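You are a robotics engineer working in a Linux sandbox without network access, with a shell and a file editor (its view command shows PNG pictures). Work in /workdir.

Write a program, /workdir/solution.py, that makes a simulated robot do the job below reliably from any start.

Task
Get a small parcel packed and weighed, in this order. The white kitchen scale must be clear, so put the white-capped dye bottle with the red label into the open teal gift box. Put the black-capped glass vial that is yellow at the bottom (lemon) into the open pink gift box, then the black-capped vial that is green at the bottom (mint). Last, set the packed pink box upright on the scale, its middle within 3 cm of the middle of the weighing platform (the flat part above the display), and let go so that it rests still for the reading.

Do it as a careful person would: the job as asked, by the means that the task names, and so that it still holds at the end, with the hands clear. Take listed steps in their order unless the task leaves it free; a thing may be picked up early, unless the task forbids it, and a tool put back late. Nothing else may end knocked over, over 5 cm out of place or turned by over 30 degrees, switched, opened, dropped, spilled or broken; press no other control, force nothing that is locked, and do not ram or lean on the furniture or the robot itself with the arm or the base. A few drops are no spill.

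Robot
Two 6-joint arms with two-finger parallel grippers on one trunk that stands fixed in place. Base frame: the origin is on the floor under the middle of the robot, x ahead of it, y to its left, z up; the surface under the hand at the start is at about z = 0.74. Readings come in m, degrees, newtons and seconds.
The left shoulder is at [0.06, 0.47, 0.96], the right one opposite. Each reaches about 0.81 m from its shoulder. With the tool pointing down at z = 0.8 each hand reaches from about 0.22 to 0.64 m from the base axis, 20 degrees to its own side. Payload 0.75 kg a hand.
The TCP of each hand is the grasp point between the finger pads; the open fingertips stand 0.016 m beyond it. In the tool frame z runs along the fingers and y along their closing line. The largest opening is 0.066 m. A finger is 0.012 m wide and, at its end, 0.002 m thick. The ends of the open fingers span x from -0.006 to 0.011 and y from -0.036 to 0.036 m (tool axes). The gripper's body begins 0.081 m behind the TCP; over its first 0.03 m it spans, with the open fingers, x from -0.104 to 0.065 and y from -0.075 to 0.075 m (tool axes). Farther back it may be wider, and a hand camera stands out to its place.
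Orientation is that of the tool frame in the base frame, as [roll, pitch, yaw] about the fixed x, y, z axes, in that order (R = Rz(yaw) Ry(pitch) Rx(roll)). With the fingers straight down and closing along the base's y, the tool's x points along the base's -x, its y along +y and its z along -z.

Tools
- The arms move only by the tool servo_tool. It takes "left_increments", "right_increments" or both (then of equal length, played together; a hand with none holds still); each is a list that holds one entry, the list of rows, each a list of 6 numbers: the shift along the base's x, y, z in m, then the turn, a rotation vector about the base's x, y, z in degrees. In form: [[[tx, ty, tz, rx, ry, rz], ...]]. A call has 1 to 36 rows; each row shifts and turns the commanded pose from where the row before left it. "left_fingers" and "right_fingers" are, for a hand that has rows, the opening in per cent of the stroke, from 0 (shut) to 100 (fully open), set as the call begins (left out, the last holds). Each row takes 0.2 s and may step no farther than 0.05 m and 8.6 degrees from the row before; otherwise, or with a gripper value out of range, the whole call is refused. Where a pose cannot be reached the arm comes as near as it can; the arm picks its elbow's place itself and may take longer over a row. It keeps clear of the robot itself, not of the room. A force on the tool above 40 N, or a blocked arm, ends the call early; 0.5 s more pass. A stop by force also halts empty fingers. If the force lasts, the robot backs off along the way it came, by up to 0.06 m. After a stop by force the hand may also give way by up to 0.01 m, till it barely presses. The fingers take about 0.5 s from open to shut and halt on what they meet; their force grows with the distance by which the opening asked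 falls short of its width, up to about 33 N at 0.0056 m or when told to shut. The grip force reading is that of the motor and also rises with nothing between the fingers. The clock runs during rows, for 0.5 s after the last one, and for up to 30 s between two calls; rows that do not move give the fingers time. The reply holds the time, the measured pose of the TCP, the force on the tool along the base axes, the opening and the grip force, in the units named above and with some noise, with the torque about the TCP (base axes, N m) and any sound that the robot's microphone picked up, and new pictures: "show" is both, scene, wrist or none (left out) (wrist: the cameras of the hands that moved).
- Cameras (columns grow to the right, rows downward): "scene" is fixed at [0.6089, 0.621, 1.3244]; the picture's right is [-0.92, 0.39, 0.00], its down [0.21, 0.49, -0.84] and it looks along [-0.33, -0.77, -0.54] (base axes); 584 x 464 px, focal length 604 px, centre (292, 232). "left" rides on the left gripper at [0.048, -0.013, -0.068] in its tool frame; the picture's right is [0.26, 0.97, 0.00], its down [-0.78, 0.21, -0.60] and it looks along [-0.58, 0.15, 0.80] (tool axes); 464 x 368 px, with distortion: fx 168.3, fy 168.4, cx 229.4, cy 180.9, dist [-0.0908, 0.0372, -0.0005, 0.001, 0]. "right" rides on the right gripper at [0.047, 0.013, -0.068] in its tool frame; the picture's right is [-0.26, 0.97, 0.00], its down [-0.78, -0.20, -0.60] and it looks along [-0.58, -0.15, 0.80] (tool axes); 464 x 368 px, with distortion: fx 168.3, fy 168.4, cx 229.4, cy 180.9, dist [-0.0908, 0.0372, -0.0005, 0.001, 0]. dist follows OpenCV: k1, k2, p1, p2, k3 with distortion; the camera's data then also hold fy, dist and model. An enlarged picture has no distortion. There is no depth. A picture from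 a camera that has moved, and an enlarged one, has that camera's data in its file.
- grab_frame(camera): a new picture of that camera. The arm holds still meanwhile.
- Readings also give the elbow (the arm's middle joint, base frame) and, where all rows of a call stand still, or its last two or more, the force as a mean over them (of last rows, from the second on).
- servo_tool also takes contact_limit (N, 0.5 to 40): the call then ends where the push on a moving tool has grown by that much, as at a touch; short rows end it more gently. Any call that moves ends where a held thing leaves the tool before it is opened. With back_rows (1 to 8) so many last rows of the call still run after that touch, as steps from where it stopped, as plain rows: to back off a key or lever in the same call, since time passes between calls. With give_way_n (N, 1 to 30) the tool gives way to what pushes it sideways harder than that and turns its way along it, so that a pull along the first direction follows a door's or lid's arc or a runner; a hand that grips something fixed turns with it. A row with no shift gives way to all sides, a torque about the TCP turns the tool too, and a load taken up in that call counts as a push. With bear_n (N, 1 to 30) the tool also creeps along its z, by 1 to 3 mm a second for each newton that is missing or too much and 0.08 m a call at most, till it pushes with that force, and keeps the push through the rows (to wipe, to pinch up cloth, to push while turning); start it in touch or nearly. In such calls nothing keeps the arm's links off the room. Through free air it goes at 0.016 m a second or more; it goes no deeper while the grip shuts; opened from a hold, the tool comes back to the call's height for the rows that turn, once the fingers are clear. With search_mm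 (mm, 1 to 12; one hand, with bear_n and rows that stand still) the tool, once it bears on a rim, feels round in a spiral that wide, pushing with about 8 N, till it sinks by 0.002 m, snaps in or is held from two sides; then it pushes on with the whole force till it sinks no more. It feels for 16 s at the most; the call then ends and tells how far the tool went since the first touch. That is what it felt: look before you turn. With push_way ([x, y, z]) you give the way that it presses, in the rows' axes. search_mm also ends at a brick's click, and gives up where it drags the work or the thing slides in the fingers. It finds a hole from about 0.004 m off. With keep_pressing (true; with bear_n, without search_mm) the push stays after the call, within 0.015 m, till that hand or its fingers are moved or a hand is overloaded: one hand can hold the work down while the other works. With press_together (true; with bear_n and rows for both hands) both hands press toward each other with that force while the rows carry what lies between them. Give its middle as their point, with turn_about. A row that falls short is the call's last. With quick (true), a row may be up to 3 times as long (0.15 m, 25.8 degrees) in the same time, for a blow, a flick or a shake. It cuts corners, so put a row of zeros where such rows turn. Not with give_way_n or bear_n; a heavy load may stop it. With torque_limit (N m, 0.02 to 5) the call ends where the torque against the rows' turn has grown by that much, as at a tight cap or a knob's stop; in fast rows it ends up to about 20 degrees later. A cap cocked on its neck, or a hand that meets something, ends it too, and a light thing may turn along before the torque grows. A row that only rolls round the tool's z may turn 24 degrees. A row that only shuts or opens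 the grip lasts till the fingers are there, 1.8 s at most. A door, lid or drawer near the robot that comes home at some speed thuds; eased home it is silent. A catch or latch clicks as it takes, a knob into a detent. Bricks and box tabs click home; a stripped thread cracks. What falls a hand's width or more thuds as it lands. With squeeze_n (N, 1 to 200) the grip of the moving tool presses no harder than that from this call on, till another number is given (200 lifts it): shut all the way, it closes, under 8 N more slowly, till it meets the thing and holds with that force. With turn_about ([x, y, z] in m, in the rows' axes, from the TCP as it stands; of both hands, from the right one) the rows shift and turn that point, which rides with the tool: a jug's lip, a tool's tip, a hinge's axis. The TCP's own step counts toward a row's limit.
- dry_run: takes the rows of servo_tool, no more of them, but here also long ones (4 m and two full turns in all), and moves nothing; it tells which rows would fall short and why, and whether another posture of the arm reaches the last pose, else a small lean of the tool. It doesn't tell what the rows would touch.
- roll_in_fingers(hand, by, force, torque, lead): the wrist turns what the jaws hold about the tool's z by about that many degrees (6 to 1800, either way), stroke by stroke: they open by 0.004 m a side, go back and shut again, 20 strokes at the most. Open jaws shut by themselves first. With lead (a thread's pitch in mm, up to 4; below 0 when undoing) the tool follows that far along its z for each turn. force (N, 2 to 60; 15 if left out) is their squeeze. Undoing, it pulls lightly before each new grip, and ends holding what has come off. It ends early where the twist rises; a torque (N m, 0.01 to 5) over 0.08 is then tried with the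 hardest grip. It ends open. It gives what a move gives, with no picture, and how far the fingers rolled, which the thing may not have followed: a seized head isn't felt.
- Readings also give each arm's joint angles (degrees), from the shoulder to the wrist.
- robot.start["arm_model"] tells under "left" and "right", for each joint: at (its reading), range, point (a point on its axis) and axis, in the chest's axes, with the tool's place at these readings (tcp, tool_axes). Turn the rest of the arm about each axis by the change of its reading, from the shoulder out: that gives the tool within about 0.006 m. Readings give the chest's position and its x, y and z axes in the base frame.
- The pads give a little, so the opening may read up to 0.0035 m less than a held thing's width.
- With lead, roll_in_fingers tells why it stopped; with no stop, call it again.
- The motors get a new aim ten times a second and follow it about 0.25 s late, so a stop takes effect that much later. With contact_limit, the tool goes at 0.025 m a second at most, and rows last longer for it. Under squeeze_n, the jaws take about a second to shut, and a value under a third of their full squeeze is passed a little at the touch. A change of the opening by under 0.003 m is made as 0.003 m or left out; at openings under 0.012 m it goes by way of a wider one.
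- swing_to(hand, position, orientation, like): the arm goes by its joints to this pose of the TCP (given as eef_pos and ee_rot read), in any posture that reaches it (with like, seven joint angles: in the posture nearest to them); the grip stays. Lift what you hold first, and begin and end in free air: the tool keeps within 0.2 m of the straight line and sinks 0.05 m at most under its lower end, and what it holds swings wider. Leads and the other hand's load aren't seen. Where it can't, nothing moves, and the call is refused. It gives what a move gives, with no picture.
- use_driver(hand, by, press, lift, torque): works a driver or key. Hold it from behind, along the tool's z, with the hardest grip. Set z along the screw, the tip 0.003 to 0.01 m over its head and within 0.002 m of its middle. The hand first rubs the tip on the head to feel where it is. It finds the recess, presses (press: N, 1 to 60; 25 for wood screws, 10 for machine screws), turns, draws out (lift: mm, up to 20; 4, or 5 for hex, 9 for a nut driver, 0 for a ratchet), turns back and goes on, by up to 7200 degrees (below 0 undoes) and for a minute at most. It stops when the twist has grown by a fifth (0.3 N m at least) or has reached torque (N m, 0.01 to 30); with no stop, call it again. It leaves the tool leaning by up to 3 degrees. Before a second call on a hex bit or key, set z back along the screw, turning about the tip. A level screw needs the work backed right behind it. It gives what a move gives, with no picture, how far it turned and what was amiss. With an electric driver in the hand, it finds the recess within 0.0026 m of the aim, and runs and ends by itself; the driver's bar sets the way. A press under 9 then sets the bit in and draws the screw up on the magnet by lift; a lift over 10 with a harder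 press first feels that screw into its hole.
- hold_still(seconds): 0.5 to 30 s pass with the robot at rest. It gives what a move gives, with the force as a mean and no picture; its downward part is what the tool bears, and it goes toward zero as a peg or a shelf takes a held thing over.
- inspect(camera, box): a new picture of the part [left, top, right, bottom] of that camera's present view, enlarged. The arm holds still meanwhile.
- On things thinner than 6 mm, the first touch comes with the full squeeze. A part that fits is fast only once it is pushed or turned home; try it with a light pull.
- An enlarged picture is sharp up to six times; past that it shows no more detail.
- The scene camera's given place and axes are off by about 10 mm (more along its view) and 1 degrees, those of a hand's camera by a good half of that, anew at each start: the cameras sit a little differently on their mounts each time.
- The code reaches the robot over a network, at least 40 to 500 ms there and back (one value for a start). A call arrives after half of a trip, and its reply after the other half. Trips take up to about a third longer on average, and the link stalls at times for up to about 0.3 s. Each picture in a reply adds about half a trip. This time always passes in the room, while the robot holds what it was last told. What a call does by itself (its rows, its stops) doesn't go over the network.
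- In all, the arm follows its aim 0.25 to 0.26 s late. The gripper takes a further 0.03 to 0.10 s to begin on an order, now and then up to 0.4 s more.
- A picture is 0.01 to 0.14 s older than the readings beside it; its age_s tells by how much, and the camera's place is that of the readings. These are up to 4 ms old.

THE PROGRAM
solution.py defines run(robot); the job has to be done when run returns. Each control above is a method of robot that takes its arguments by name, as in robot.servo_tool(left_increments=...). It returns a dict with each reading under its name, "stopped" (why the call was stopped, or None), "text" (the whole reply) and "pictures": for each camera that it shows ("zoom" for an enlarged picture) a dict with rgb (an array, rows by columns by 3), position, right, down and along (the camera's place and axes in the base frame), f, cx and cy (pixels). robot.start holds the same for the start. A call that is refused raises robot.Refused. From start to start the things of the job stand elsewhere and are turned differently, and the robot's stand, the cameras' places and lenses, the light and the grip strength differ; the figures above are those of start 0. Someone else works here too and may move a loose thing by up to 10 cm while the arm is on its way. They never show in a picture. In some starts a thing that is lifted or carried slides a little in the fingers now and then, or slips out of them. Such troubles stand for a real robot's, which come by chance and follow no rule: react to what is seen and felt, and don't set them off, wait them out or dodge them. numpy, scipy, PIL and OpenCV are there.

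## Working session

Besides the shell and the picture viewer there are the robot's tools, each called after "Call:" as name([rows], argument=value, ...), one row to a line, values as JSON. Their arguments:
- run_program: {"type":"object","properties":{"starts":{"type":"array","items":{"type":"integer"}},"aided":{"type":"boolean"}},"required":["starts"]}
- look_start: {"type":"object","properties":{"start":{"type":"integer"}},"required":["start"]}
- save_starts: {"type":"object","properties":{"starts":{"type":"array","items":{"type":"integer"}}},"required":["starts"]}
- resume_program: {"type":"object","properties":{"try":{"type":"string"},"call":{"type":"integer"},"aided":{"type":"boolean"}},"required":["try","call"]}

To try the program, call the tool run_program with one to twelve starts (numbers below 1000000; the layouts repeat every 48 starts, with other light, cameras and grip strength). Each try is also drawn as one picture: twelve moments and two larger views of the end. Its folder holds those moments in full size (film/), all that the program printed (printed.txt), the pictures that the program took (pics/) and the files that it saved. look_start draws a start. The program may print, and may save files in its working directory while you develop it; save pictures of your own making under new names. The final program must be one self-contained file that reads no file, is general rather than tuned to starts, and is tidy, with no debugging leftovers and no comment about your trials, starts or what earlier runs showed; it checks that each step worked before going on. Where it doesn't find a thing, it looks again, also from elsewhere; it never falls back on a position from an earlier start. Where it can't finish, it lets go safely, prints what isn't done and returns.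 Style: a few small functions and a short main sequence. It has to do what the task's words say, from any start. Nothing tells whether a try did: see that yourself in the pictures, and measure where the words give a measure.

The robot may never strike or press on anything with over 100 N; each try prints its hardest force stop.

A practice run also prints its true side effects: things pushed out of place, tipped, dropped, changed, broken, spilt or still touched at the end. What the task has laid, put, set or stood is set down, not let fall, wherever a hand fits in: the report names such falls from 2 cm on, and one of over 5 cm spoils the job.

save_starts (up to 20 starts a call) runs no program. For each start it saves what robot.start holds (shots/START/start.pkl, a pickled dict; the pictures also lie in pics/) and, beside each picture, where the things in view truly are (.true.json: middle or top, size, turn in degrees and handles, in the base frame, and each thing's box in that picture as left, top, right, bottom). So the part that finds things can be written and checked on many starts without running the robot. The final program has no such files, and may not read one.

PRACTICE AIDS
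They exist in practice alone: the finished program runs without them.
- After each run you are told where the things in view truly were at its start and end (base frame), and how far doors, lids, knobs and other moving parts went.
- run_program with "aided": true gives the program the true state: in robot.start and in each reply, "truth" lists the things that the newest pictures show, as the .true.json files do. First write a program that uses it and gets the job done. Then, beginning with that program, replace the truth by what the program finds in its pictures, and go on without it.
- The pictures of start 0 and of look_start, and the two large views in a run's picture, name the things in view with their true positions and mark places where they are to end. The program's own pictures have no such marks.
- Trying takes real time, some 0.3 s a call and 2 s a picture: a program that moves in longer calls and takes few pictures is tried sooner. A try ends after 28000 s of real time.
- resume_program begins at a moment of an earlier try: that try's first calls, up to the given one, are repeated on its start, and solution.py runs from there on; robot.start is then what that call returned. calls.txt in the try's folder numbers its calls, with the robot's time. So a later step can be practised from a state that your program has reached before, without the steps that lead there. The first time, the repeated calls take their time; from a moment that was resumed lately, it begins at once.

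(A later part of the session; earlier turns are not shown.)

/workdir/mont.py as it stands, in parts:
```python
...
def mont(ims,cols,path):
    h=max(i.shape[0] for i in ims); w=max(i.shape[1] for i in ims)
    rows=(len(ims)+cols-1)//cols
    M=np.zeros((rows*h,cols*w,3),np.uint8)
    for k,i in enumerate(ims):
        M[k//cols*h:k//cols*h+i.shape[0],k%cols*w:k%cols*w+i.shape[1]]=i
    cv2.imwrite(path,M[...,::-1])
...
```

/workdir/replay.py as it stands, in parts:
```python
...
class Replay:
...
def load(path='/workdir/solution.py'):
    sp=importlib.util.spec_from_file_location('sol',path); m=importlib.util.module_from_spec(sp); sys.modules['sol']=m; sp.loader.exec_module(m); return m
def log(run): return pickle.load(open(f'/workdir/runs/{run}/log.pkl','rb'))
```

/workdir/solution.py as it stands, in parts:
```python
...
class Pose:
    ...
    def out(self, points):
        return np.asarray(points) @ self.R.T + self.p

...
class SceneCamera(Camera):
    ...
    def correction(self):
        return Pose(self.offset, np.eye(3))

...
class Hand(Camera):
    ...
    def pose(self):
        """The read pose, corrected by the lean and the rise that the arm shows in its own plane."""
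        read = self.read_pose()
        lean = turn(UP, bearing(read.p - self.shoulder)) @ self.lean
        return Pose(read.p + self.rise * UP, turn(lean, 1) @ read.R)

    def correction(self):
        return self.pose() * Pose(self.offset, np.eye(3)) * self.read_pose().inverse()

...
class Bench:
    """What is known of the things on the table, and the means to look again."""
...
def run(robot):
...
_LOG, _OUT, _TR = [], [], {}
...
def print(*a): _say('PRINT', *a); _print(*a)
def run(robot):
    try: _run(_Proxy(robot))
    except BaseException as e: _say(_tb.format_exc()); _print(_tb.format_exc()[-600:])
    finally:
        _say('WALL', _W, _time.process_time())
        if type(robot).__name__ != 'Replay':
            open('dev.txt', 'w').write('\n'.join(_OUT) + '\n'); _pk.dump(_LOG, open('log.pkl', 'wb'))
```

```bash
cd /workdir && sed -n 800,1100p final.py; cat tail.py; cat build.sh; cat replay.py
```

```text
                found.append(max((best_place(view, thing.outline(s.into(view.eye - places.mean(0))), places + s.p, s.R, margin)
                                  for s in stances), key=lambda f: f[0]))
        return sorted(found, key=lambda f: -f[0])

    def fit_near(self, camera, view, thing, pose):
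        """The best fit of the thing's outline close to a pose."""
        middle = thing.middle(pose)
        if thing in self.small and view.pixels_per_metre(middle) < 1000 and view.colour([middle]) is not None:
            view = camera.close_up(view, middle)
        self.mask(camera, view, thing, middle)
        stances = [thing.stance(turn(UP, angle) @ pose.R) for angle in (0, -6, 6)]
        _, rough = self.search(view, thing, middle, 0.025, stances, thing.margin)[0]
        rough = refine(view, thing.outline, rough, thing.slack * camera.doubt, 1.5 * thing.margin).pose
        fit = refine(view, thing.outline, rough, thing.slack * camera.doubt / 2, 0.5 * thing.margin)
        fit.marks = thing.shows(view, fit.pose)
        return fit

    def discover(self, camera, view, thing, areas):
        """Fits in these areas in which the thing's own marks show, and that no other thing accounts for."""
        def free(pose):
            return all(length(thing.middle(pose) - other.middle()) > 0.016 for other in self.others(thing, *self.large))

        for centre, radius in areas:
            for stances, margin in thing.searches():
                self.mask(camera, view, thing)
                roughs = [rough for score, rough in self.search(view, thing, centre, radius, stances, margin) if score > 0.2]
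                for rough in [rough for rough in roughs if thing in self.large or free(rough)][:3]:
                    for angle in thing.look_alikes:
                        fit = self.fit_near(camera, view, thing, Pose(rough.p, turn(UP, angle) @ rough.R))
                        if fit.marks and fit.match > 0.55 and fit.worth > 0.42 and (thing in self.large or free(fit.pose)):
                            yield fit

    def spot(self, camera, view, thing, wide=True):
        """Looks for a thing where it was last seen, then nearby, then everywhere. Notes its pose and returns the fit, if any."""
        best, areas = None, []
        if thing.pose:
            areas.append((thing.middle(), NEARBY))
            fit = self.fit_near(camera, view, thing, thing.pose)
            if fit.match > 0.45 and fit.seen > 0.25 and fit.marks is not False:
                best = fit
        if wide and not best:
            areas.append((WORK_MIDDLE, WORK_RADIUS))
        candidates = self.discover(camera, view, thing, areas)
        while (not best or best.match < 0.7) and (fit := next(candidates, None)):
            if not best or fit.worth > 1.1 * best.worth:
                best = fit
        if best:
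            thing.seen_at(best.pose)
        return best

    def watch(self, hand, thing):
        """Brings a thing, its contents and the large things near the hand up to date."""
        view, known = hand.view(), thing.pose
        for other in self.large:
            if other not in (thing, hand.load) and hand.faces(other.pose.p) and self.in_sight(hand, view, other):
                self.spot(hand, view, other, wide=False)
        if self.in_sight(hand, view, thing):
            if not self.spot(hand, view, thing, wide=False):
                raise Setback(f"the {thing.name} isn't where it was")
        elif self.spot(self.scene, self.scene.view(), thing, wide=False) and length(thing.pose.p - known.p) < 0.025:
            thing.seen_at(known)
        for other in thing.contents if hand.load else ():
            if self.in_sight(hand, view, other):
                self.spot(hand, view, other, wide=False)

    def cameras(self, thing):
        """Cameras to look for a thing with, one after another: first as they stand, then from the lookouts."""
        yield self.active
        yield self.scene
        for hand in sorted(self.hands, key=lambda h: h is not self.active):
            for lookout in (hand.lookouts_over(thing.middle()) if thing.pose else []) + hand.lookouts:
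                self.send(hand, lookout)
                yield hand
            self.send(hand, hand.rest)
            yield self.scene

    def find(self, *things):
        """Looks till each of the things has been seen anew."""
        missing = list(things)
        for camera in self.cameras(things[-1]):
            view = camera.view()
            for thing in things:
                if thing in missing and self.spot(camera, view, thing):
                    missing.remove(thing)
                elif thing not in missing and self.in_sight(camera, view, thing):
                    self.spot(camera, view, thing, wide=False)
            if not missing:
                return
        raise Impasse(f"the {missing[0].name} can't be found")

    def survey(self):
        """Finds the things, and by the large ones the errors of both arms and of the scene camera."""
        for hand in self.hands:
            hand.travel(hand.rest, near=0.03)
        view = self.scene.view()
        sighted = {thing: thing.pose.p for thing in self.large + self.small if self.spot(self.scene, view, thing)}
        for hand in self.hands[::-1]:
            for lookout in hand.lookouts:
                self.send(hand, lookout)
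                view = hand.view()
                near = [thing for thing in self.large if not thing.pose or hand.faces(thing.pose.p)]
                fits = [fit for thing in near if (fit := self.spot(hand, view, thing))]
                if fits:
                    hand.measure_lean(fits)
                    break
        view = View(view.picture, self.active.correction())
        errors = [thing.pose.p - sighted[thing] for thing in self.large if self.spot(self.active, view, thing) and thing in sighted]
        self.scene.offset = np.median(errors or [np.zeros(3)], 0)
        for thing in sighted.keys() & self.small:
            thing.pose = thing.pose.shifted(self.scene.offset)
        missing = [thing for thing in self.large + self.small if not thing.pose]
        if missing:
            self.find(*missing)

    # Planning

    def obstacles(self, point, *but):
        """What gives distances from each thing round a point. For work in it a box is hollow; on it, the scale is ground."""
        inside = {t: t in self.large and t.inset(point) > -0.005 for t in self.others(*but) if length(t.pose.p - point) < 0.3}
        return [partial(t.distance, hollow=within) for t, within in inside.items() if not (within and t is self.scale)]

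    def room(self, points, obstacles):
        """The least distance from each set of points to the obstacles and to the robot's stand."""
        stand = np.maximum(points[..., 0] - STAND_FRONT, points[..., 2] - STAND_TOP)
        return np.min([stand] + [distance(points) for distance in obstacles], (0, -1))

    def strain(self, hand, p, R, points, obstacles):
        """The cost of having the tool at each of the places p: about 1 where reach or room run out."""
        stretch, bend, roll = hand.posture(p, R)
        cost = pinch(stretch, 0.5, FULL_STRETCH) + pinch(bend, 45, 15) + pinch(roll, 0, 95)
        if cost.min() < 2.5:
            points = points @ R.T
            points = points[points[:, 2] + p[..., 2].min() < TABLE + 0.15]
            cost = cost + pinch(self.room(p[..., None, :] + points, obstacles), 0.03, 0.004)
        return cost

    def rate_grip(self, hand, thing, point, R, cost):
        """Adds to a grip's cost for strain, for a poor view, and for being like one that was tried before."""
        tool = thing.grasp(point, R)
        obstacles = self.obstacles(thing.pose.out(point), *([thing] if thing in self.small else thing.contents))
        cost += self.strain(hand, tool.p, R, hand_points(thing.opening), obstacles) + 0.2 * abs(R[2, 2] + 0.99)
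        if thing in self.small and cost < 2.5:
            sight = np.linspace(thing.middle(), tool.out(LENS) + 0.03 * UP, 30)
            cost += 0.4 * (self.room(sight, obstacles) < 0.007)
            cost += 0.15 * sum(t is thing and h is hand and length(twist(R, tried)) < 25 for t, h, tried in self.tried)
        return cost, hand, point, tool

    def plan_place(self, hand, axes, hold, thing, target):
        """The cost, the tool's pose and the fall that is left, of the best place for a thing taken with these axes."""
        spots, costs = target.spots()
        held = hold.out(thing.surface())
        points = np.vstack([hand_points(thing.width + 0.02), held])
        obstacles = self.obstacles(target.pose.p, thing, *thing.contents)
        ways = [(turn(UP, angle) @ axes, 0) for angle in range(-150, 151, 10)]
        if lying(axes @ hold.R):
            ways = [(tool_axes(heading, tilt), fall) for heading in range(-150, 151, 15) for tilt in range(0, 41, 10)
                    for fall in (0, 0.008, 0.015, 0.025, 0.035)]
        best, here = (np.inf, None, 0), hand.pose().p
        for R, fall in ways:
            p = spots + fall * UP - level(R @ thing.middle(hold)) - (held @ R.T)[:, 2].min() * UP
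            cost = costs + pinch(length(twist(axes, R)), 0, 200) + (fall / 0.032) ** 2 + 0.5 * np.minimum(length(level(p - here)), 0.05)
            if target is self.scale:
                cost += 0.2 * np.sin(np.radians(2 * bearing(target.pose.R.T @ R @ hold.R[:, 0]))) ** 2
            if cost.min() < best[0]:
                cost += self.strain(hand, p, R, points, obstacles)
            if cost.min() < best[0]:
                best = (cost.min(), Pose(p[cost.argmin()], R), fall)
        return best

    def plan(self, thing, target, hands):
        """The hand, the point on the thing and the tool's orientation with which to take it to the target."""
        grips = [min((self.rate_grip(hand, thing, *grip) for grip in alike), key=lambda g: g[0])
                 for hand in hands for alike in thing.grips()]
        least, plan = 4, None
        for cost, hand, point, tool in sorted(grips, key=lambda g: g[0]):
            if cost < min(0.8 * least, 2.5):
                cost += self.plan_place(hand, tool.R, tool.inverse() * thing.pose, thing, target)[0]
                if cost < least:
                    least, plan = cost, (hand, point, tool.R)
        if not plan:
            raise Setback(f"there's no way in sight to bring the {thing.name} to the {target.name}")
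        return plan

    def carry_height(self, hand, goal):
        """How high the hand has to be on its way: a box stays low if nothing is in its path."""
        start, thing = hand.taken_at, hand.load
        if thing in self.small:
            return TRAVEL_HEIGHT
        low = max(start.p[2], goal.p[2]) + 0.035
        way = [Pose(start.p + s * (goal.p - start.p), turn(twist(start.R, goal.R), s) @ start.R) for s in np.linspace(0, 1, 9)]
        swept = np.vstack([(pose.at_height(low) * hand.hold).out(thing.surface()) for pose in way])
        return low if self.room(swept, self.obstacles((start.p + goal.p) / 2, thing, self.scale, *thing.contents)) > 0.012 else TRAVEL_HEIGHT + 0.015


# ---------------------------------------------------------------- the steps

def take(bench, thing, target):
    """Closes in on a thing by eye, and grips it. Returns the hand."""
    hand, point, R = bench.plan(thing, target, bench.hands)
    bench.send(hand, thing.grasp(point, R).backed_off())
    hand.step(gap=thing.opening)
    bench.watch(hand, thing)
    hand, point, R = bench.plan(thing, target, [hand])
    bench.tried.append((thing, hand, R))
    hand.travel(thing.grasp(point, R).at_height(TRAVEL_HEIGHT), near=0.01)
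    for height, near in ((0.065, 0.008), (0.03, 0.003)):
        aim = thing.grasp(point, R)
        hand.sink(aim.shifted(height * UP), near)
        bench.watch(hand, thing)
        if length(thing.grasp(point, R).p - aim.p) > 0.018:
            raise Setback(f"the {thing.name} has moved")
    hand.sink(thing.grasp(point, R), 0.003)
    hand.grip(thing, point)
    return hand


def put(bench, hand, target):
    """Carries what the hand holds to the target, and sets it down there."""
    def aim():
        cost, goal, fall = bench.plan_place(hand, hand.taken_at.R, hand.hold, hand.load, target)
        if cost > 3:
            raise Setback(f"the {hand.name} hand has no room at the {target.name}")
        return goal, fall

    goal, fall = aim()
    height = bench.carry_height(hand, goal)
    hand.travel(goal.backed_off() if hand.load in bench.small else goal.at_height(height), height)
    for _ in range(4):
        bench.watch(hand, target)
        goal, fall = aim()
        now = hand.pose()
        if length(level(goal.p - now.p)) < 0.012 and length(twist(now.R, hand.within_reach(goal.at_height(height)).R)) < 15:
            break
        hand.travel(goal.at_height(height), height, near=0.008)
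    if fall:
        hand.sink(goal, 0.003)
    else:
        hand.touch_down(goal)
    hand.release()
    hand.travel(goal.backed_off())


def bring(bench, thing, target):
    """Gets a thing into or onto its target, till a new look shows that it's there."""
    for attempt in range(TRIES):
        try:
            if attempt:
                bench.active.withdraw()
                bench.find(target, thing)
                if target.bears(thing):
                    target.contents.append(thing)
                    return
            put(bench, take(bench, thing, target), target)
        except Setback as setback:
            print(f"Trying again: {setback}")
    raise Impasse(f"the {thing.name} doesn't get to the {target.name}")


def run(robot):
    bench = Bench(robot)
    steps = [(bench.bottle, bench.teal), (bench.lemon, bench.pink), (bench.mint, bench.pink), (bench.pink, bench.scale)]
    try:
        bench.survey()
        while steps:
            bring(bench, *steps[0])
            steps.pop(0)
        print("The parcel is packed and stands on the scale.")
    except (Impasse, Setback, robot.Refused) as trouble:
        print(f"Stopped, as {trouble}. Not done:", "; ".join(f"{a.name} to {b.name}" for a, b in steps))
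    bench.park()


# ======================= dev harness =======================
import pickle as _pk, sys as _sys, traceback as _tb, time as _time
_run = run
_LOG, _OUT, _TR = [], [], {}
def _say(*a):
    _OUT.append(f'[{len(_LOG)}] ' + ' '.join(str(x) for x in a))
def _note(r):
    T = r.get('truth')
    if T:
        for t in T:
            n = {'kitchen scale': 'scale', 'red dye bottle': 'dye bottle', 'lemon scent vial': 'lemon vial', 'mint scent vial': 'mint vial'}.get(t['name'])
            if t['name'] == 'gift box':
                c = np.array(t['centre'])
                n = min((k for k in ('pink box', 'teal box') if k in _TR), key=lambda k: length(c - _TR[k]['centre']), default=None) if 'pink box' in _TR and 'teal box' in _TR else ('pink box' if c[1] < .06 else 'teal box')
            if n:
                if n in _TR and length(np.array(t['centre']) - _TR[n]['centre']) > .002 and not any(h.load and (h.load.name == n or h.load.name == 'pink box' and 'vial' in n) for h in _H): _say('TRUTH moved', n, _TR[n]['centre'], '->', t['centre'], t.get('foot_top_z'), t.get('tilt'))
                _TR[n] = t
_H, _W = [], {}
class _Proxy:
    def __init__(s, robot): s._r = robot; s.start = robot.start; s.Refused = robot.Refused; _LOG.append(('start', {}, robot.start)); _note(robot.start)
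    def __getattr__(s, k):
        def f(**kw):
            w = _time.time(); r = getattr(s._r, k)(**kw); _W[k] = _W.get(k, 0) + _time.time() - w; _LOG.append((k, kw, r)); _note(r)
            if k == 'servo_tool':
                h = 'left' if 'left_increments' in kw else 'right'; d = np.sum(kw[h + '_increments'][0], 0)
                _say('  mv', h[0], (d[:3] * 1000).round(1), f'{length(d[3:]):.0f}d', kw.get(h + '_fingers', ''), '->', (np.array(r[h + '_eef_pos']) * 1000).round(1), 'F', np.round(r[h + '_ft_force']), 'gap', r[h + '_finger_gap'], f"t{r['t']:.0f}", r['stopped'] or '')
            return r
        return f
def _wrap(owner, name, after):
    f = owner[name] if isinstance(owner, dict) else getattr(owner, name)
    def g(*a, **k):
        t0 = _time.process_time(); r = f(*a, **k); after(r, _time.process_time() - t0, *a, **k); return r
    if isinstance(owner, dict): owner[name] = g
    else: setattr(owner, name, g)
def _fit(r, dt, b, cam, view, thing, *a, **k):
    t = _TR.get(thing.name); e = ''
    if t: e = ((thing.middle(r.pose) - t['centre']) * 1000).round(0)
    _say(' fit', cam.name, thing.name, f'm{r.match:.2f} s{r.seen:.2f}', r.marks, r.pose.p.round(3), 'err', e, 'tilt', np.degrees(r.pose.R[:2, 2]).round(1), f'yaw{bearing(r.pose.R[:, 0]):.0f}')
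_wrap(Bench, 'fit_near', _fit)
_wrap(Bench, 'search', lambda r, dt, b, v, thing, c, rad, *a: rad > .03 and _say(' search', thing.name, rad, [round(float(x[0]), 2) for x in r[:4]], f'{dt:.1f}s'))
_wrap(Bench, 'spot', lambda r, dt, b, cam, v, thing, *a, **k: _say('SPOT', cam.name, thing.name, r and f'm{r.match:.2f} s{r.seen:.2f} {r.pose.p.round(3)} ' + ('LYING ' if lying(r.pose.R) else '') + (str(((thing.middle(r.pose) - _TR[thing.name]['centre']) * 1000).round(0)) if thing.name in _TR else '')))
_wrap(Bench, 'plan', lambda r, dt, b, thing, *a: _say('PLAN', thing.name, r[0].name, f'head{bearing(r[2][:, 1]) - 90:.0f} tilt{np.degrees(np.arccos(-r[2][2, 2])):.0f} {dt:.1f}s'))
_wrap(Bench, 'plan_place', lambda r, dt, b, hand, axes, hold, thing, *a: hand.load and _say('PLACE', thing.name, f'{r[0]:.2f}', r[1] and r[1].p.round(3), r[1] and f'head{bearing(r[1].R[:, 1]) - 90:.0f}', 'fall', r[2]))
_wrap(Hand, 'measure_lean', lambda r, dt, h, *a: _say('LEAN', h.name, h.lean.round(1), round(h.rise * 1000, 1), 'mount', (h.offset * 1000).round(1)))
_wrap(Hand, '__init__', lambda r, dt, h, *a: _H.append(h))
_wrap(Hand, 'grip', lambda r, dt, h, t, pt: _say('GRIP', t.name, h.gap(), (h.pose().into(t.pose.out(pt)) * 1000).round(1)))
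_wrap(Hand, 'touch_down', lambda r, dt, h, g: _say('TOUCH', h.load.name, ((h.pose().p - g.p) * 1000).round(1)))
_wrap(Bench, 'carry_height', lambda r, dt, *a: r != TRAVEL_HEIGHT and _say('CARRY', round(r, 3)))
_print = print
def print(*a): _say('PRINT', *a); _print(*a)
def run(robot):
    try: _run(_Proxy(robot))
    except BaseException as e: _say(_tb.format_exc()); _print(_tb.format_exc()[-600:])
    finally:
        _say('WALL', _W, _time.process_time())
        if type(robot).__name__ != 'Replay':
            open('dev.txt', 'w').write('\n'.join(_OUT) + '\n'); _pk.dump(_LOG, open('log.pkl', 'wb'))
#!/bin/sh
cd /workdir && cat final.py tail.py > solution.py && python3 -m py_compile solution.py && echo built
import sys, pickle, importlib.util, numpy as np
class Diverged(BaseException): pass
class Replay:
    class Refused(Exception): pass
    def __init__(s, L, stop=10**9): s.L=L; s.i=1; s.start=L[0][2]; s.stop=stop
    def __getattr__(s,k):
        def f(**kw):
            if s.i>=min(len(s.L),s.stop) or s.L[s.i][0]!=k: raise Diverged(f'{s.i} {k}')
            s.i+=1; return s.L[s.i-1][2]
        return f
def load(path='/workdir/solution.py'):
    sp=importlib.util.spec_from_file_location('sol',path); m=importlib.util.module_from_spec(sp); sys.modules['sol']=m; sp.loader.exec_module(m); return m
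def log(run): return pickle.load(open(f'/workdir/runs/{run}/log.pkl','rb'))
```

```bash
cd /workdir && ls runs; cat t10.py; cat mont.py; cat stats.py; grep -v "  mv" runs/010_start3/dev.txt | head -80
```

```text
004_start2
004_start4
005_start1
005_start27
005_start9
006_start14
007_start0
008_start0
009_start0
009_start1
009_start6
010_start0
010_start1
010_start18
010_start19
010_start3
010_start36
010_start5
010_start7
from replay import *; from mont import mont; import cv2
from stats import truth,named
S=load('/workdir/final.py')
for t in truth(0):
    if any(k in t['name'] for k in('vial','bottle','lid')): print({k:v for k,v in t.items() if k not in('box',)})
class R0:
    def __init__(s,st): s.start=st
def show(view,th,pose,k=3,half=.06):
    e=th.outline(pose.into(view.eye)); c=view.project(th.middle(pose)); h=int(half*view.pixels_per_metre(th.middle(pose))); k=210/h
    M=np.array([[k,0,210-k*c[0]],[0,k,210-k*c[1]]]); im=cv2.warpAffine((255*(view.picture['rgb']/255)**.6).astype(np.uint8),M,(420,420),flags=cv2.INTER_CUBIC)
    uv,n=view.across(e,pose)
    for u in uv: cv2.circle(im,tuple(np.round(M@[*u,1]).astype(int)),1,(0,255,0),-1)
    return im
ims=[]
for run in('005_start1','005_start9','005_start27'):
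  L=pickle.load(open(f'runs/{run}/log.pkl','rb')); b=S.Bench(R0(L[0][1])); N=named(truth(int(run.split('start')[1]))); k=0
  for i,(t,r) in enumerate(L):
    if t=='zoom':
        h,q=L[i-1]; hand=b.hands[h=='right']; hand.reading=q; name=['bottle','lemon','mint'][k//2]; k+=1; th=getattr(b,name)
        P=S.Pose(np.r_[N[name]['centre'][:2],N[name]['foot_top_z'][0]],np.eye(3)); b.scale.pose=S.Pose(np.r_[N['scale']['centre'][:2],.74],np.eye(3))
        v=S.View(r['pictures']['zoom'],hand.correction()); f=b.fit_near(hand,v,th,P)
        if k in(2,4): ims.append(show(v,th,f.pose,half=.045))
mont(ims,3,'v/w.png')
import pickle,numpy as np,cv2,sys
def mont(ims,cols,path):
    h=max(i.shape[0] for i in ims); w=max(i.shape[1] for i in ims)
    rows=(len(ims)+cols-1)//cols
    M=np.zeros((rows*h,cols*w,3),np.uint8)
    for k,i in enumerate(ims):
        M[k//cols*h:k//cols*h+i.shape[0],k%cols*w:k%cols*w+i.shape[1]]=i
    cv2.imwrite(path,M[...,::-1])
if __name__=='__main__':
    for g in range(4):
        ims=[]
        for s in range(g*12,g*12+12):
            d=pickle.load(open(f'shots/{s}/start.pkl','rb'))
            im=d['pictures']['scene']['rgb'].copy()
            cv2.putText(im,str(s),(5,25),0,0.9,(255,255,0),2)
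            ims.append(im)
        mont(ims,3,f'v/scene{g}.png')
from ov import *
import json
def truth(s):
    th={}
    for c in ['scene','left','right']:
        for t in json.load(open(f'shots/{s}/pics/000_{c}.true.json'))['things']:
            th[(t['name'],tuple(t.get('centre',t.get('top'))))]=t
    return list(th.values())
def named(T):
    b=sorted([t for t in T if t['name']=='gift box'],key=lambda t:t['centre'][0])
    d={t['name']:t for t in T}
    return dict(pink=b[0],teal=b[-1],scale=d.get('kitchen scale'),bottle=d.get('red dye bottle'),lemon=d.get('lemon scent vial'),mint=d.get('mint scent vial'))
if __name__=='__main__':
  S={k:[] for k in['pink','teal','scale','table','inside']}
  for s in range(48):
    c=pickle.load(open(f'shots/{s}/start.pkl','rb'))['pictures']['scene']; N=named(truth(s)); im=cv2.blur(c['rgb'],(3,3)).astype(float)
    def add(k,P):
        uv=np.round(proj(c,P)).astype(int); ok=(uv>=0).all(1)&(uv[:,0]<584)&(uv[:,1]<464)
        if ok.sum()>0: S[k].append(np.median(im[uv[ok,1],uv[ok,0]],0))
    for k in('pink','teal'):
        t=N[k]; C=np.array(t['centre'])
        for i in range(4):
            a=np.radians(t['yaw']+90*i); n=np.array([np.cos(a),np.sin(a),0]); u=np.array([-n[1],n[0],0])
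            d=c['position']-C-n*.065
            if n@d/np.linalg.norm(d)>0.35: add(k,[C+n*.065+u*j+[0,0,z] for j in(-.035,-.025,.025,.035) for z in(-.01,0,.01)])
        add('inside',[C+[x,y,.048] for x in(-.03,0,.03) for y in(-.03,0,.03)])
    C=np.array(N['scale']['centre']); add('scale',[C+[x,y,.009] for x in(-.04,0,.06) for y in(-.05,.05)])
    C=np.array(N['lemon']['centre'])
    for o in([.04,-.06],[.03,-.1],[.06,-.03]): add('table',[C+[o[0],o[1],-.028]])
  for k,v in S.items():
    v=np.array(v)+6; a=np.log(v[:,0]/v[:,1]); b=np.log(v[:,2]/v[:,1]); L=v.max(1)
    q=[0,5,25,50,75,95,100]
    print(k,len(v),'a',np.percentile(a,q).round(2),'b',np.percentile(b,q).round(2),'L',np.percentile(L,q).round(0))
  # scatter
  M=np.full((600,900,3),255,np.uint8)
  for k,col in zip(S,[(255,0,255),(0,150,150),(0,0,0),(255,0,0),(128,128,128)]):
    for v in np.array(S[k])+6: cv2.circle(M,(int(400+200*np.log(v[0]/v[1])),int(300-500*np.log(v[2]/v[1]))),2,col,-1)
  cv2.imwrite('v/w.png',M[...,::-1])
[4]  search scale 0.42 [0.61, 0.49, 0.44, 0.43] 1.5s
[4]  fit scene scale m0.65 s1.00 False [0.323 0.138 0.756] err [-17. -12.  16.] tilt [ 1.6 -0.4] yaw1
[4]  fit scene scale m0.57 s1.00 False [0.323 0.139 0.755] err [-17. -12.  15.] tilt [ 1.5 -0.5] yaw-179
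[4]  fit scene scale m0.68 s0.39 None [ 0.709 -0.087  0.74 ] err [ 369. -237.   -0.] tilt [0.1 0. ] yaw91
[4]  fit scene scale m0.41 s0.66 False [ 0.709 -0.087  0.74 ] err [ 369. -237.   -0.] tilt [0.3 0. ] yaw-89
[4]  fit scene scale m0.32 s1.00 False [0.251 0.04  0.742] err [ -89. -110.    2.] tilt [ 0.3 -0.6] yaw1
[4]  fit scene scale m0.35 s1.00 False [0.229 0.051 0.732] err [-111.  -99.   -8.] tilt [-3.   0.8] yaw173
[4] SPOT scene scale None
[4]  search pink box 0.42 [0.8, 0.43, 0.35, 0.3] 0.9s
[4]  fit scene pink box m0.81 s1.00 True [ 0.316 -0.038  0.757] err [-12. -14.  17.] tilt [1.  0.2] yaw83
[4] SPOT scene pink box m0.81 s1.00 [ 0.316 -0.038  0.757] [-12. -14.  17.]
[4]  search teal box 0.42 [0.87, 0.53, 0.43, 0.33] 0.8s
[4]  fit scene teal box m0.97 s1.00 True [0.532 0.206 0.751] err [-17.  -6.  11.] tilt [ 1.  -0.4] yaw76
[4] SPOT scene teal box m0.97 s1.00 [0.532 0.206 0.751] [-17.  -6.  11.]
[4]  search dye bottle 0.42 [0.48, 0.39, 0.39, 0.37] 0.8s
[5]  fit scene dye bottle m0.74 s1.00 True [0.329 0.163 0.744] err [-30.  15.  -9.] tilt [-0.7  2.1] yaw-3
[5] SPOT scene dye bottle m0.74 s1.00 [0.329 0.163 0.744] [-30.  15.  -9.]
[5]  search lemon vial 0.42 [0.9, 0.87, 0.53, 0.5] 0.7s
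[6]  fit scene lemon vial m0.83 s1.00 False [ 0.405 -0.238  0.738] err [ -75. -257.   -0.] tilt [0.7 0.3] yaw-2
[7]  fit scene lemon vial m0.79 s1.00 True [0.463 0.018 0.741] err [-17.  -2.   2.] tilt [0.3 0.5] yaw-0
[7] SPOT scene lemon vial m0.79 s1.00 [0.463 0.018 0.741] [-17.  -2.   2.]
[7]  search mint vial 0.42 [0.9, 0.87, 0.53, 0.5] 0.7s
[8]  fit scene mint vial m0.82 s1.00 True [ 0.405 -0.238  0.738] err [-15.  -8.  -0.] tilt [0.8 0.3] yaw-3
[8] SPOT scene mint vial m0.82 s1.00 [ 0.405 -0.238  0.738] [-15.  -8.  -0.]
[10]  search scale 0.42 [0.44, 0.43, 0.42, 0.38] 1.3s
[10]  fit right scale m0.54 s0.62 None [ 0.707 -0.1    0.74 ] err [ 366. -250.   -0.] tilt [-0.3 -0.3] yaw87
[10]  fit right scale m0.42 s0.80 False [ 0.705 -0.101  0.741] err [ 365. -251.    1.] tilt [-0.3 -0.5] yaw-92
[10]  fit right scale m0.55 s0.62 False [ 0.688 -0.403  0.74 ] err [ 348. -553.    0.] tilt [ 0.1 -0.2] yaw87
[10]  fit right scale m0.96 s0.36 None [ 0.688 -0.403  0.74 ] err [ 348. -553.    0.] tilt [ 0.1 -0.2] yaw-93
[10]  fit right scale m0.62 s0.51 None [ 0.875 -0.106  0.739] err [ 535. -256.   -1.] tilt [0.1 0.1] yaw86
[10]  fit right scale m0.41 s0.78 False [ 0.88  -0.108  0.737] err [ 540. -258.   -3.] tilt [ 0.7 -0.5] yaw-93
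[10] SPOT right scale None
[10]  fit right pink box m0.79 s0.79 True [ 0.337 -0.022  0.743] err [8. 1. 3.] tilt [ 0.3 -0.3] yaw79
[10] SPOT right pink box m0.79 s0.79 [ 0.337 -0.022  0.743] [8. 1. 3.]
[10] LEAN right [-0.4  0.   0. ] -2.1 mount [ 2.5 -4.  -2.2]
[13]  search scale 0.42 [0.75, 0.4, 0.36, 0.36] 1.3s
[13]  fit left scale m0.96 s0.63 None [0.337 0.15  0.74 ] err [-3. -0.  0.] tilt [0.6 0.8] yaw1
[13]  fit left scale m0.63 s0.67 False [0.335 0.15  0.741] err [-5. -0.  1.] tilt [-0.3  0.3] yaw-179
[13]  fit left scale m0.02 s0.14 None [ 0.357 -0.115  0.74 ] err [  17. -265.    0.] tilt [0. 0.] yaw75
[13]  fit left scale m0.02 s0.14 None [ 0.357 -0.115  0.74 ] err [  17. -265.    0.] tilt [0. 0.] yaw-105
[13]  fit left scale m0.40 s1.00 False [ 0.87  -0.062  0.733] err [ 530. -212.   -7.] tilt [ 0.2 -0.8] yaw92
[13]  fit left scale m0.35 s1.00 False [ 0.861 -0.06   0.738] err [ 521. -210.   -2.] tilt [0.2 0.1] yaw-89
[13] SPOT left scale None
[13]  fit left pink box m0.82 s0.65 True [ 0.327 -0.024  0.742] err [-0.  1.  2.] tilt [2.3 1.1] yaw82
[13] SPOT left pink box m0.82 s0.65 [ 0.327 -0.024  0.742] [-0.  1.  2.]
[13]  fit left teal box m0.70 s0.61 True [0.542 0.213 0.74 ] err [-8. -1. -0.] tilt [-0.  -2.5] yaw79
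[13]  search teal box 0.12 [0.48, 0.4, 0.38, 0.32] 0.1s
[13]  fit left teal box m0.80 s0.60 True [0.549 0.213 0.736] err [-2. -2. -4.] tilt [-1.1 -2.9] yaw79
[13] SPOT left teal box m0.80 s0.60 [0.549 0.213 0.736] [-2. -2. -4.]
[13] LEAN left [ 1.  -0.9  0. ] -1.7 mount [ 4.4  2.2 -6.7]
[13]  search scale 0.42 [0.75, 0.38, 0.37, 0.35] 1.2s
[13]  fit left scale m0.96 s0.66 None [0.343 0.15  0.739] err [ 3. -0. -1.] tilt [-0.2  0.5] yaw0
[13]  fit left scale m0.65 s0.71 False [0.341 0.15  0.74 ] err [ 1. -0.  0.] tilt [-0.6  0.2] yaw-180
[13]  fit left scale m0.00 s0.14 None [ 0.405 -0.095  0.74 ] err [  65. -245.    0.] tilt [0. 0.] yaw176
[13]  fit left scale m0.00 s0.09 None [ 0.355 -0.135  0.74 ] err [  15. -285.    0.] tilt [0. 0.] yaw-10
[13]  fit left scale m0.38 s0.11 None [0.655 0.22  0.739] err [315.  70.  -1.] tilt [-0.   0.1] yaw87
[13]  fit left scale m0.38 s0.11 None [0.655 0.22  0.739] err [315.  70.  -1.] tilt [-0.   0.1] yaw-93
[13] SPOT left scale None
[13]  fit left pink box m0.83 s0.65 True [ 0.333 -0.023  0.741] err [4. 1. 2.] tilt [0.9 0.7] yaw82
[13] SPOT left pink box m0.83 s0.65 [ 0.333 -0.023  0.741] [4. 1. 2.]
[13]  fit left teal box m0.68 s0.61 True [0.547 0.209 0.742] err [-4. -3.  2.] tilt [-0.4 -0.7] yaw78
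[13]  search teal box 0.12 [0.5, 0.41, 0.4, 0.39] 0.1s
[13]  fit left teal box m0.68 s0.61 True [0.547 0.209 0.742] err [-4. -3.  2.] tilt [-0.4 -0.7] yaw78
[13]  fit left teal box m0.68 s0.61 True [0.547 0.209 0.742] err [-4. -3.  2.] tilt [-0.4 -0.7] yaw78
[13]  fit left teal box m0.68 s0.61 True [0.547 0.209 0.741] err [-3. -3.  2.] tilt [-0.4 -0.7] yaw78
[13] SPOT left teal box m0.68 s0.61 [0.547 0.209 0.742] [-4. -3.  2.]
[14]  search scale 0.42 [0.74, 0.39, 0.35, 0.35] 1.3s
[14]  fit left scale m0.95 s0.62 None [0.343 0.15  0.74 ] err [3. 0. 0.] tilt [-0.3  0.3] yaw0
[14]  fit left scale m0.64 s0.70 False [0.341 0.15  0.741] err [1. 0. 1.] tilt [-0.4  0.3] yaw-180
[14]  fit left scale m0.56 s0.03 None [0.665 0.224 0.74 ] err [325.  74.  -0.] tilt [-0.  0.] yaw86
[14]  fit left scale m0.56 s0.03 None [0.665 0.224 0.74 ] err [325.  74.  -0.] tilt [-0.  0.] yaw-94
[14]  fit left scale m0.00 s0.12 None [ 0.405 -0.095  0.74 ] err [  65. -245.    0.] tilt [0. 0.] yaw176
[14]  fit left scale m0.00 s0.13 None [ 0.355 -0.135  0.74 ] err [  15. -285.    0.] tilt [0. 0.] yaw-16
[14] SPOT left scale None
[15]  search scale 0.42 [0.64, 0.5, 0.49, 0.49] 1.4s
[15]  fit scene scale m0.93 s0.61 None [0.339 0.145 0.745] err [-0. -5.  5.] tilt [ 1.2 -0.3] yaw1
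[15]  fit scene scale m0.64 s0.75 False [0.339 0.147 0.744] err [-1. -4.  4.] tilt [ 1.  -0.7] yaw-179
[15]  fit scene scale m0.70 s0.39 None [ 0.726 -0.086  0.74 ] err [ 386. -236.   -0.] tilt [-0.7  0.1] yaw91
[15]  fit scene scale m0.42 s0.66 False [ 0.726 -0.086  0.74 ] err [ 386. -236.   -0.] tilt [-0.8  0.1] yaw-89
[15]  fit scene scale m0.50 s0.45 False [0.275 0.03  0.74 ] err [ -65. -120.   -0.] tilt [0.3 0.1] yaw2
```

```bash
cd /workdir && tail -30 runs/010_start3/dev.txt; grep "  mv" runs/010_start3/dev.txt | head -40; ls runs/010_start3 runs/010_start3/pics | head -50
```

```text
[24] SPOT right scale None
[25]   mv r [-47.1 109.8   2.3] 31d  -> [284.5 -58.6 981.2] F [ -8. -15.  -3.] gap 0.066 t45 
[26]  search scale 0.42 [0.63, 0.36, 0.35, 0.33] 1.3s
[26]  fit right scale m0.94 s0.43 None [0.348 0.146 0.74 ] err [ 8. -4.  0.] tilt [0.7 0.4] yaw-2
[26]  fit right scale m0.47 s0.50 None [0.347 0.148 0.739] err [ 7. -2. -1.] tilt [0.1 0.3] yaw178
[26]  fit right scale m0.29 s0.22 None [0.335 0.029 0.741] err [  -5. -121.    1.] tilt [ 0.1 -0.1] yaw170
[26]  fit right scale m0.09 s0.37 False [0.343 0.025 0.74 ] err [   3. -125.    0.] tilt [-0. -0.] yaw-2
[26]  fit right scale m0.13 s0.24 None [0.7   0.276 0.738] err [360. 126.  -2.] tilt [ 0.2 -0.1] yaw160
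[26]  fit right scale m0.21 s0.09 None [0.715 0.275 0.74 ] err [375. 125.   0.] tilt [0. 0.] yaw-26
[26] SPOT right scale None
[27]   mv r [ 195.5 -181.4    0.9] 10d  -> [ 475.7 -235.5  977.9] F [-17.  -8.  -6.] gap 0.066 t48 
[28]  search scale 0.42 [0.36, 0.35, 0.35, 0.3] 1.2s
[28]  fit right scale m0.34 s0.84 False [ 0.707 -0.117  0.74 ] err [ 367. -267.   -0.] tilt [0.1 0. ] yaw88
[28]  fit right scale m0.37 s0.79 None [ 0.706 -0.119  0.742] err [ 366. -269.    2.] tilt [ 0.1 -0.1] yaw-92
[28]  fit right scale m0.89 s0.18 None [0.59  0.386 0.74 ] err [250. 236.  -0.] tilt [0. 0.] yaw163
[28]  fit right scale m0.89 s0.18 None [0.59  0.386 0.74 ] err [250. 236.  -0.] tilt [0. 0.] yaw-17
[28]  fit right scale m0.30 s0.17 None [0.285 0.085 0.74 ] err [-55. -65.   0.] tilt [ 0. -0.] yaw176
[28]  fit right scale m0.30 s0.17 None [0.285 0.085 0.74 ] err [-55. -65.   0.] tilt [ 0. -0.] yaw-4
[28] SPOT right scale None
[29]   mv r [-275.7 -164.5   24.2] 72d  -> [ 204.3 -397.5 1004.8] F [11.  4.  4.] gap 0.066 t53 
[30]  search scale 0.42 [0.64, 0.5, 0.49, 0.49] 1.2s
[30]  fit scene scale m0.93 s0.61 None [0.339 0.145 0.745] err [-0. -5.  5.] tilt [ 1.3 -0.3] yaw1
[30]  fit scene scale m0.64 s0.75 False [0.339 0.147 0.743] err [-1. -3.  3.] tilt [ 1.1 -0.7] yaw-179
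[30]  fit scene scale m0.70 s0.39 None [ 0.726 -0.086  0.74 ] err [ 386. -236.   -0.] tilt [-0.6  0.1] yaw91
[30]  fit scene scale m0.42 s0.66 False [ 0.726 -0.086  0.74 ] err [ 386. -236.   -0.] tilt [-0.6  0.1] yaw-89
[30]  fit scene scale m0.51 s0.43 False [0.274 0.029 0.739] err [ -66. -121.   -1.] tilt [0.2 0.3] yaw2
[30]  fit scene scale m0.71 s0.28 None [0.275 0.029 0.741] err [ -65. -121.    1.] tilt [ 0.1 -0. ] yaw-179
[30] SPOT scene scale None
[30] PRINT Stopped, as the scale can't be found. Not done: dye bottle to teal box; lemon vial to pink box; mint vial to pink box; pink box to scale
[30] WALL {'servo_tool': 36.04653882980347, 'grab_frame': 21.545892477035522, 'inspect': 8.230230808258057} 27.394953574
[2]   mv l [-101.3  213.2  -96.5] 1d  -> [ 200.8  399.  1006.5] F [ 8. -5.  5.] gap 0.066 t2 
[3]   mv r [-137.6 -294.2  -22.1] 1d  -> [ 200.1 -398.7 1008.7] F [9. 5. 5.] gap 0.066 t5 
[9]   mv r [129.9 238.7 -28.7] 32d  -> [ 327.3 -167.1  974.8] F [ -9. -11.  -3.] gap 0.066 t13 
[11]   mv r [-127.3 -232.9   27.3] 32d  -> [ 201.9 -392.3 1009.2] F [9. 6. 6.] gap 0.066 t17 
[12]   mv l [ 129.2 -239.   -26.5] 32d  -> [324.7 167.  973.9] F [-9. 11. -2.] gap 0.066 t19 
[17]   mv l [ -44.7 -107.     7.8] 30d  -> [283.8  59.5 980.7] F [-7. 14. -4.] gap 0.066 t29 
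[19]   mv l [196.2 180.5   1. ] 10d  -> [478.1 235.4 983.5] F [-15.   7.  -5.] gap 0.066 t33 
[21]   mv l [-278.1  164.6   18.2] 71d  -> [ 202.8  398.8 1003.5] F [10. -3.  4.] gap 0.066 t38 
[23]   mv r [128.1 232.3 -27.1] 31d  -> [ 327.1 -169.8  979.8] F [ -9. -11.  -4.] gap 0.066 t41 
[25]   mv r [-47.1 109.8   2.3] 31d  -> [284.5 -58.6 981.2] F [ -8. -15.  -3.] gap 0.066 t45 
[27]   mv r [ 195.5 -181.4    0.9] 10d  -> [ 475.7 -235.5  977.9] F [-17.  -8.  -6.] gap 0.066 t48 
[29]   mv r [-275.7 -164.5   24.2] 72d  -> [ 204.3 -397.5 1004.8] F [11.  4.  4.] gap 0.066 t53 
runs/010_start3:
calls.txt
dev.txt
film
film.png
log.pkl
pics
printed.txt
solution.py

runs/010_start3/pics:
000_left.json
000_left.png
000_right.json
000_right.png
000_scene.json
000_scene.png
003_scene.json
003_scene.png
004_zoom.json
004_zoom.png
005_zoom.json
005_zoom.png
007_zoom.json
007_zoom.png
008_zoom.json
008_zoom.png
010_right.json
010_right.png
014_left.json
014_left.png
015_left.json
015_left.png
017_scene.json
017_scene.png
018_left.json
018_left.png
020_left.json
020_left.png
023_left.json
023_left.png
025_scene.json
025_scene.png
027_right.json
027_right.png
030_right.json
030_right.png
032_right.json
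032_right.png
035_scene.json
```

```bash
cd /workdir && python3 -c "
from mont import mont; import cv2
ims=[cv2.imread('runs/010_start3/pics/'+n)[...,::-1] for n in ('003_scene.png','014_left.png','018_left.png','004_zoom.png')]
mont(ims,2,'v/w.png')"
```

```text
(no output)
```

View /workdir/v/w.png

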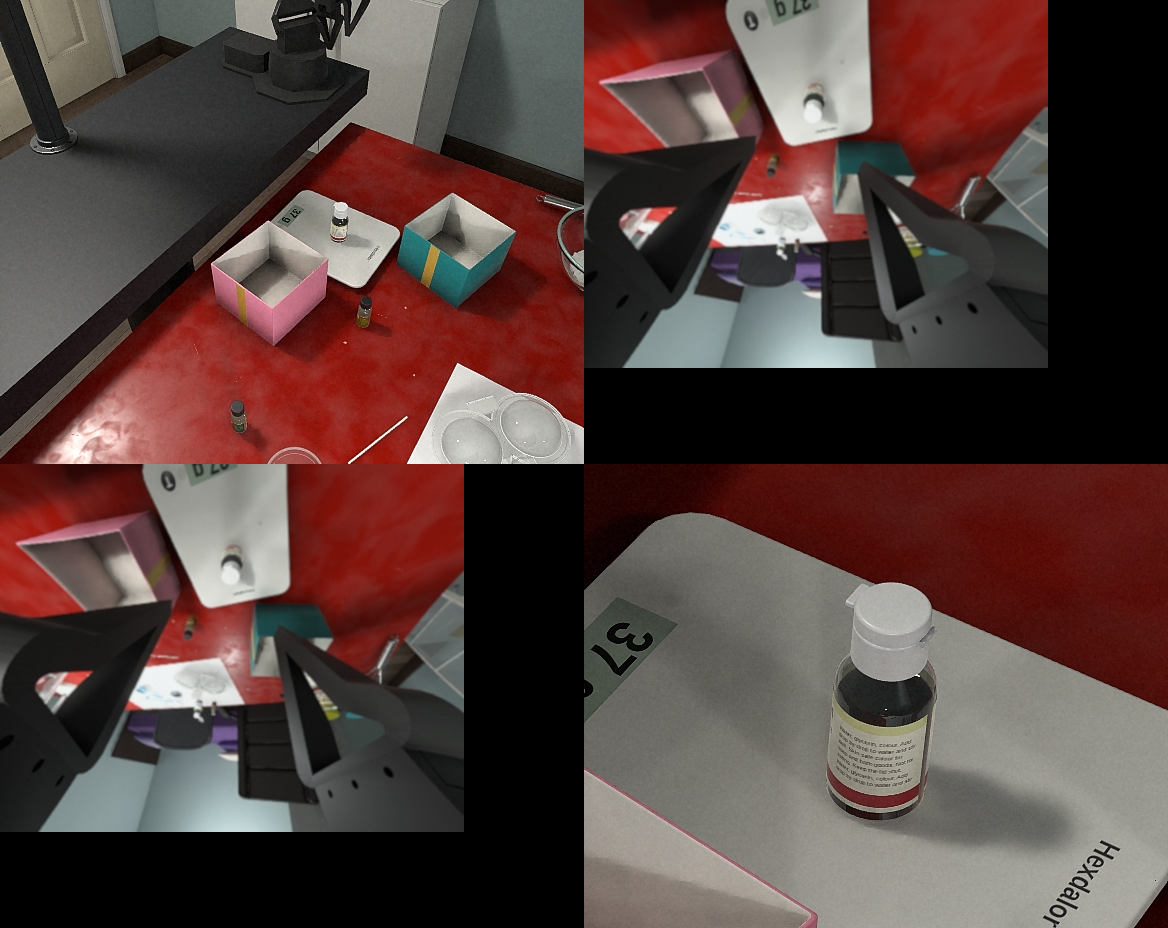

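```bash
cd /workdir && cat > mkset.py <<'E'
"""replay runs with their own solution and record every fit_near's inputs"""
import sys, pickle, copy, numpy as np
from replay import *
def record(run):
    S=load(f'/workdir/runs/{run}/solution.py'); out=[]; pics={}
    fn=S.Bench.fit_near; rf=S.refine; last={}
    def refine(view,*a,**k): last['view']=view; return rf(view,*a,**k)
    S.refine=refine
    def fit_near(b,cam,view,thing,pose,*a,**k):
        r=fn(b,cam,view,thing,pose,*a,**k); v=last['view']; t=S._TR.get(thing.name); c=cam.correction()
        out.append(dict(run=run,call=len(S._LOG),cam=cam.name,pic=v.picture,corr=(c.p,c.R),clear=np.packbits(v.clear),doubt=cam.doubt,name=thing.name,
            start=(pose.p,pose.R),known=thing.pose is pose,fit=(r.pose.p,r.pose.R,r.match,r.seen,r.marks),truth=copy.deepcopy(t),
            poses={o.name:(o.pose.p,o.pose.R) for o in b.large+b.small if o.pose},tool=None if cam.name=='scene' else (cam.pose().p,cam.pose().R)))
        return r
    S.Bench.fit_near=fit_near; S._print=lambda *a:None
    S.run(Replay(log(run)))
    pickle.dump(out,open(f'/workdir/sets/{run}.pkl','wb')); print(run,len(out),len(S._LOG),len(log(run)))
if __name__=='__main__':
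    for r in sys.argv[1:]: record(r)
E
mkdir -p sets; (python3 mkset.py 010_start0 010_start1 010_start3 010_start5 &  python3 mkset.py 010_start7 010_start18 010_start19 010_start36; wait) 2>&1 | grep -v Warn; du -sh sets; df -h /workdir | tail -1
```

```text
  _wrap(Bench, 'plan', lambda r, dt, b, thing, *a: _say('PLAN', thing.name, r[0].name, f'head{bearing(r[2][:, 1]) - 90:.0f} tilt{np.degrees(np.arccos(-r[2][2, 2])):.0f} {dt:.1f}s'))
  _wrap(Bench, 'plan', lambda r, dt, b, thing, *a: _say('PLAN', thing.name, r[0].name, f'head{bearing(r[2][:, 1]) - 90:.0f} tilt{np.degrees(np.arccos(-r[2][2, 2])):.0f} {dt:.1f}s'))
  _wrap(Bench, 'plan', lambda r, dt, b, thing, *a: _say('PLAN', thing.name, r[0].name, f'head{bearing(r[2][:, 1]) - 90:.0f} tilt{np.degrees(np.arccos(-r[2][2, 2])):.0f} {dt:.1f}s'))
010_start0 117 164 164
010_start1 299 346 346
010_start3 99 30 30
010_start5 261 282 282
010_start7 100 100 100
010_start18 273 314 314
010_start19 276 288 288
010_start36 180 238 238
578M	sets
/dev/vda        252G  3.3G   78G   5% /
```

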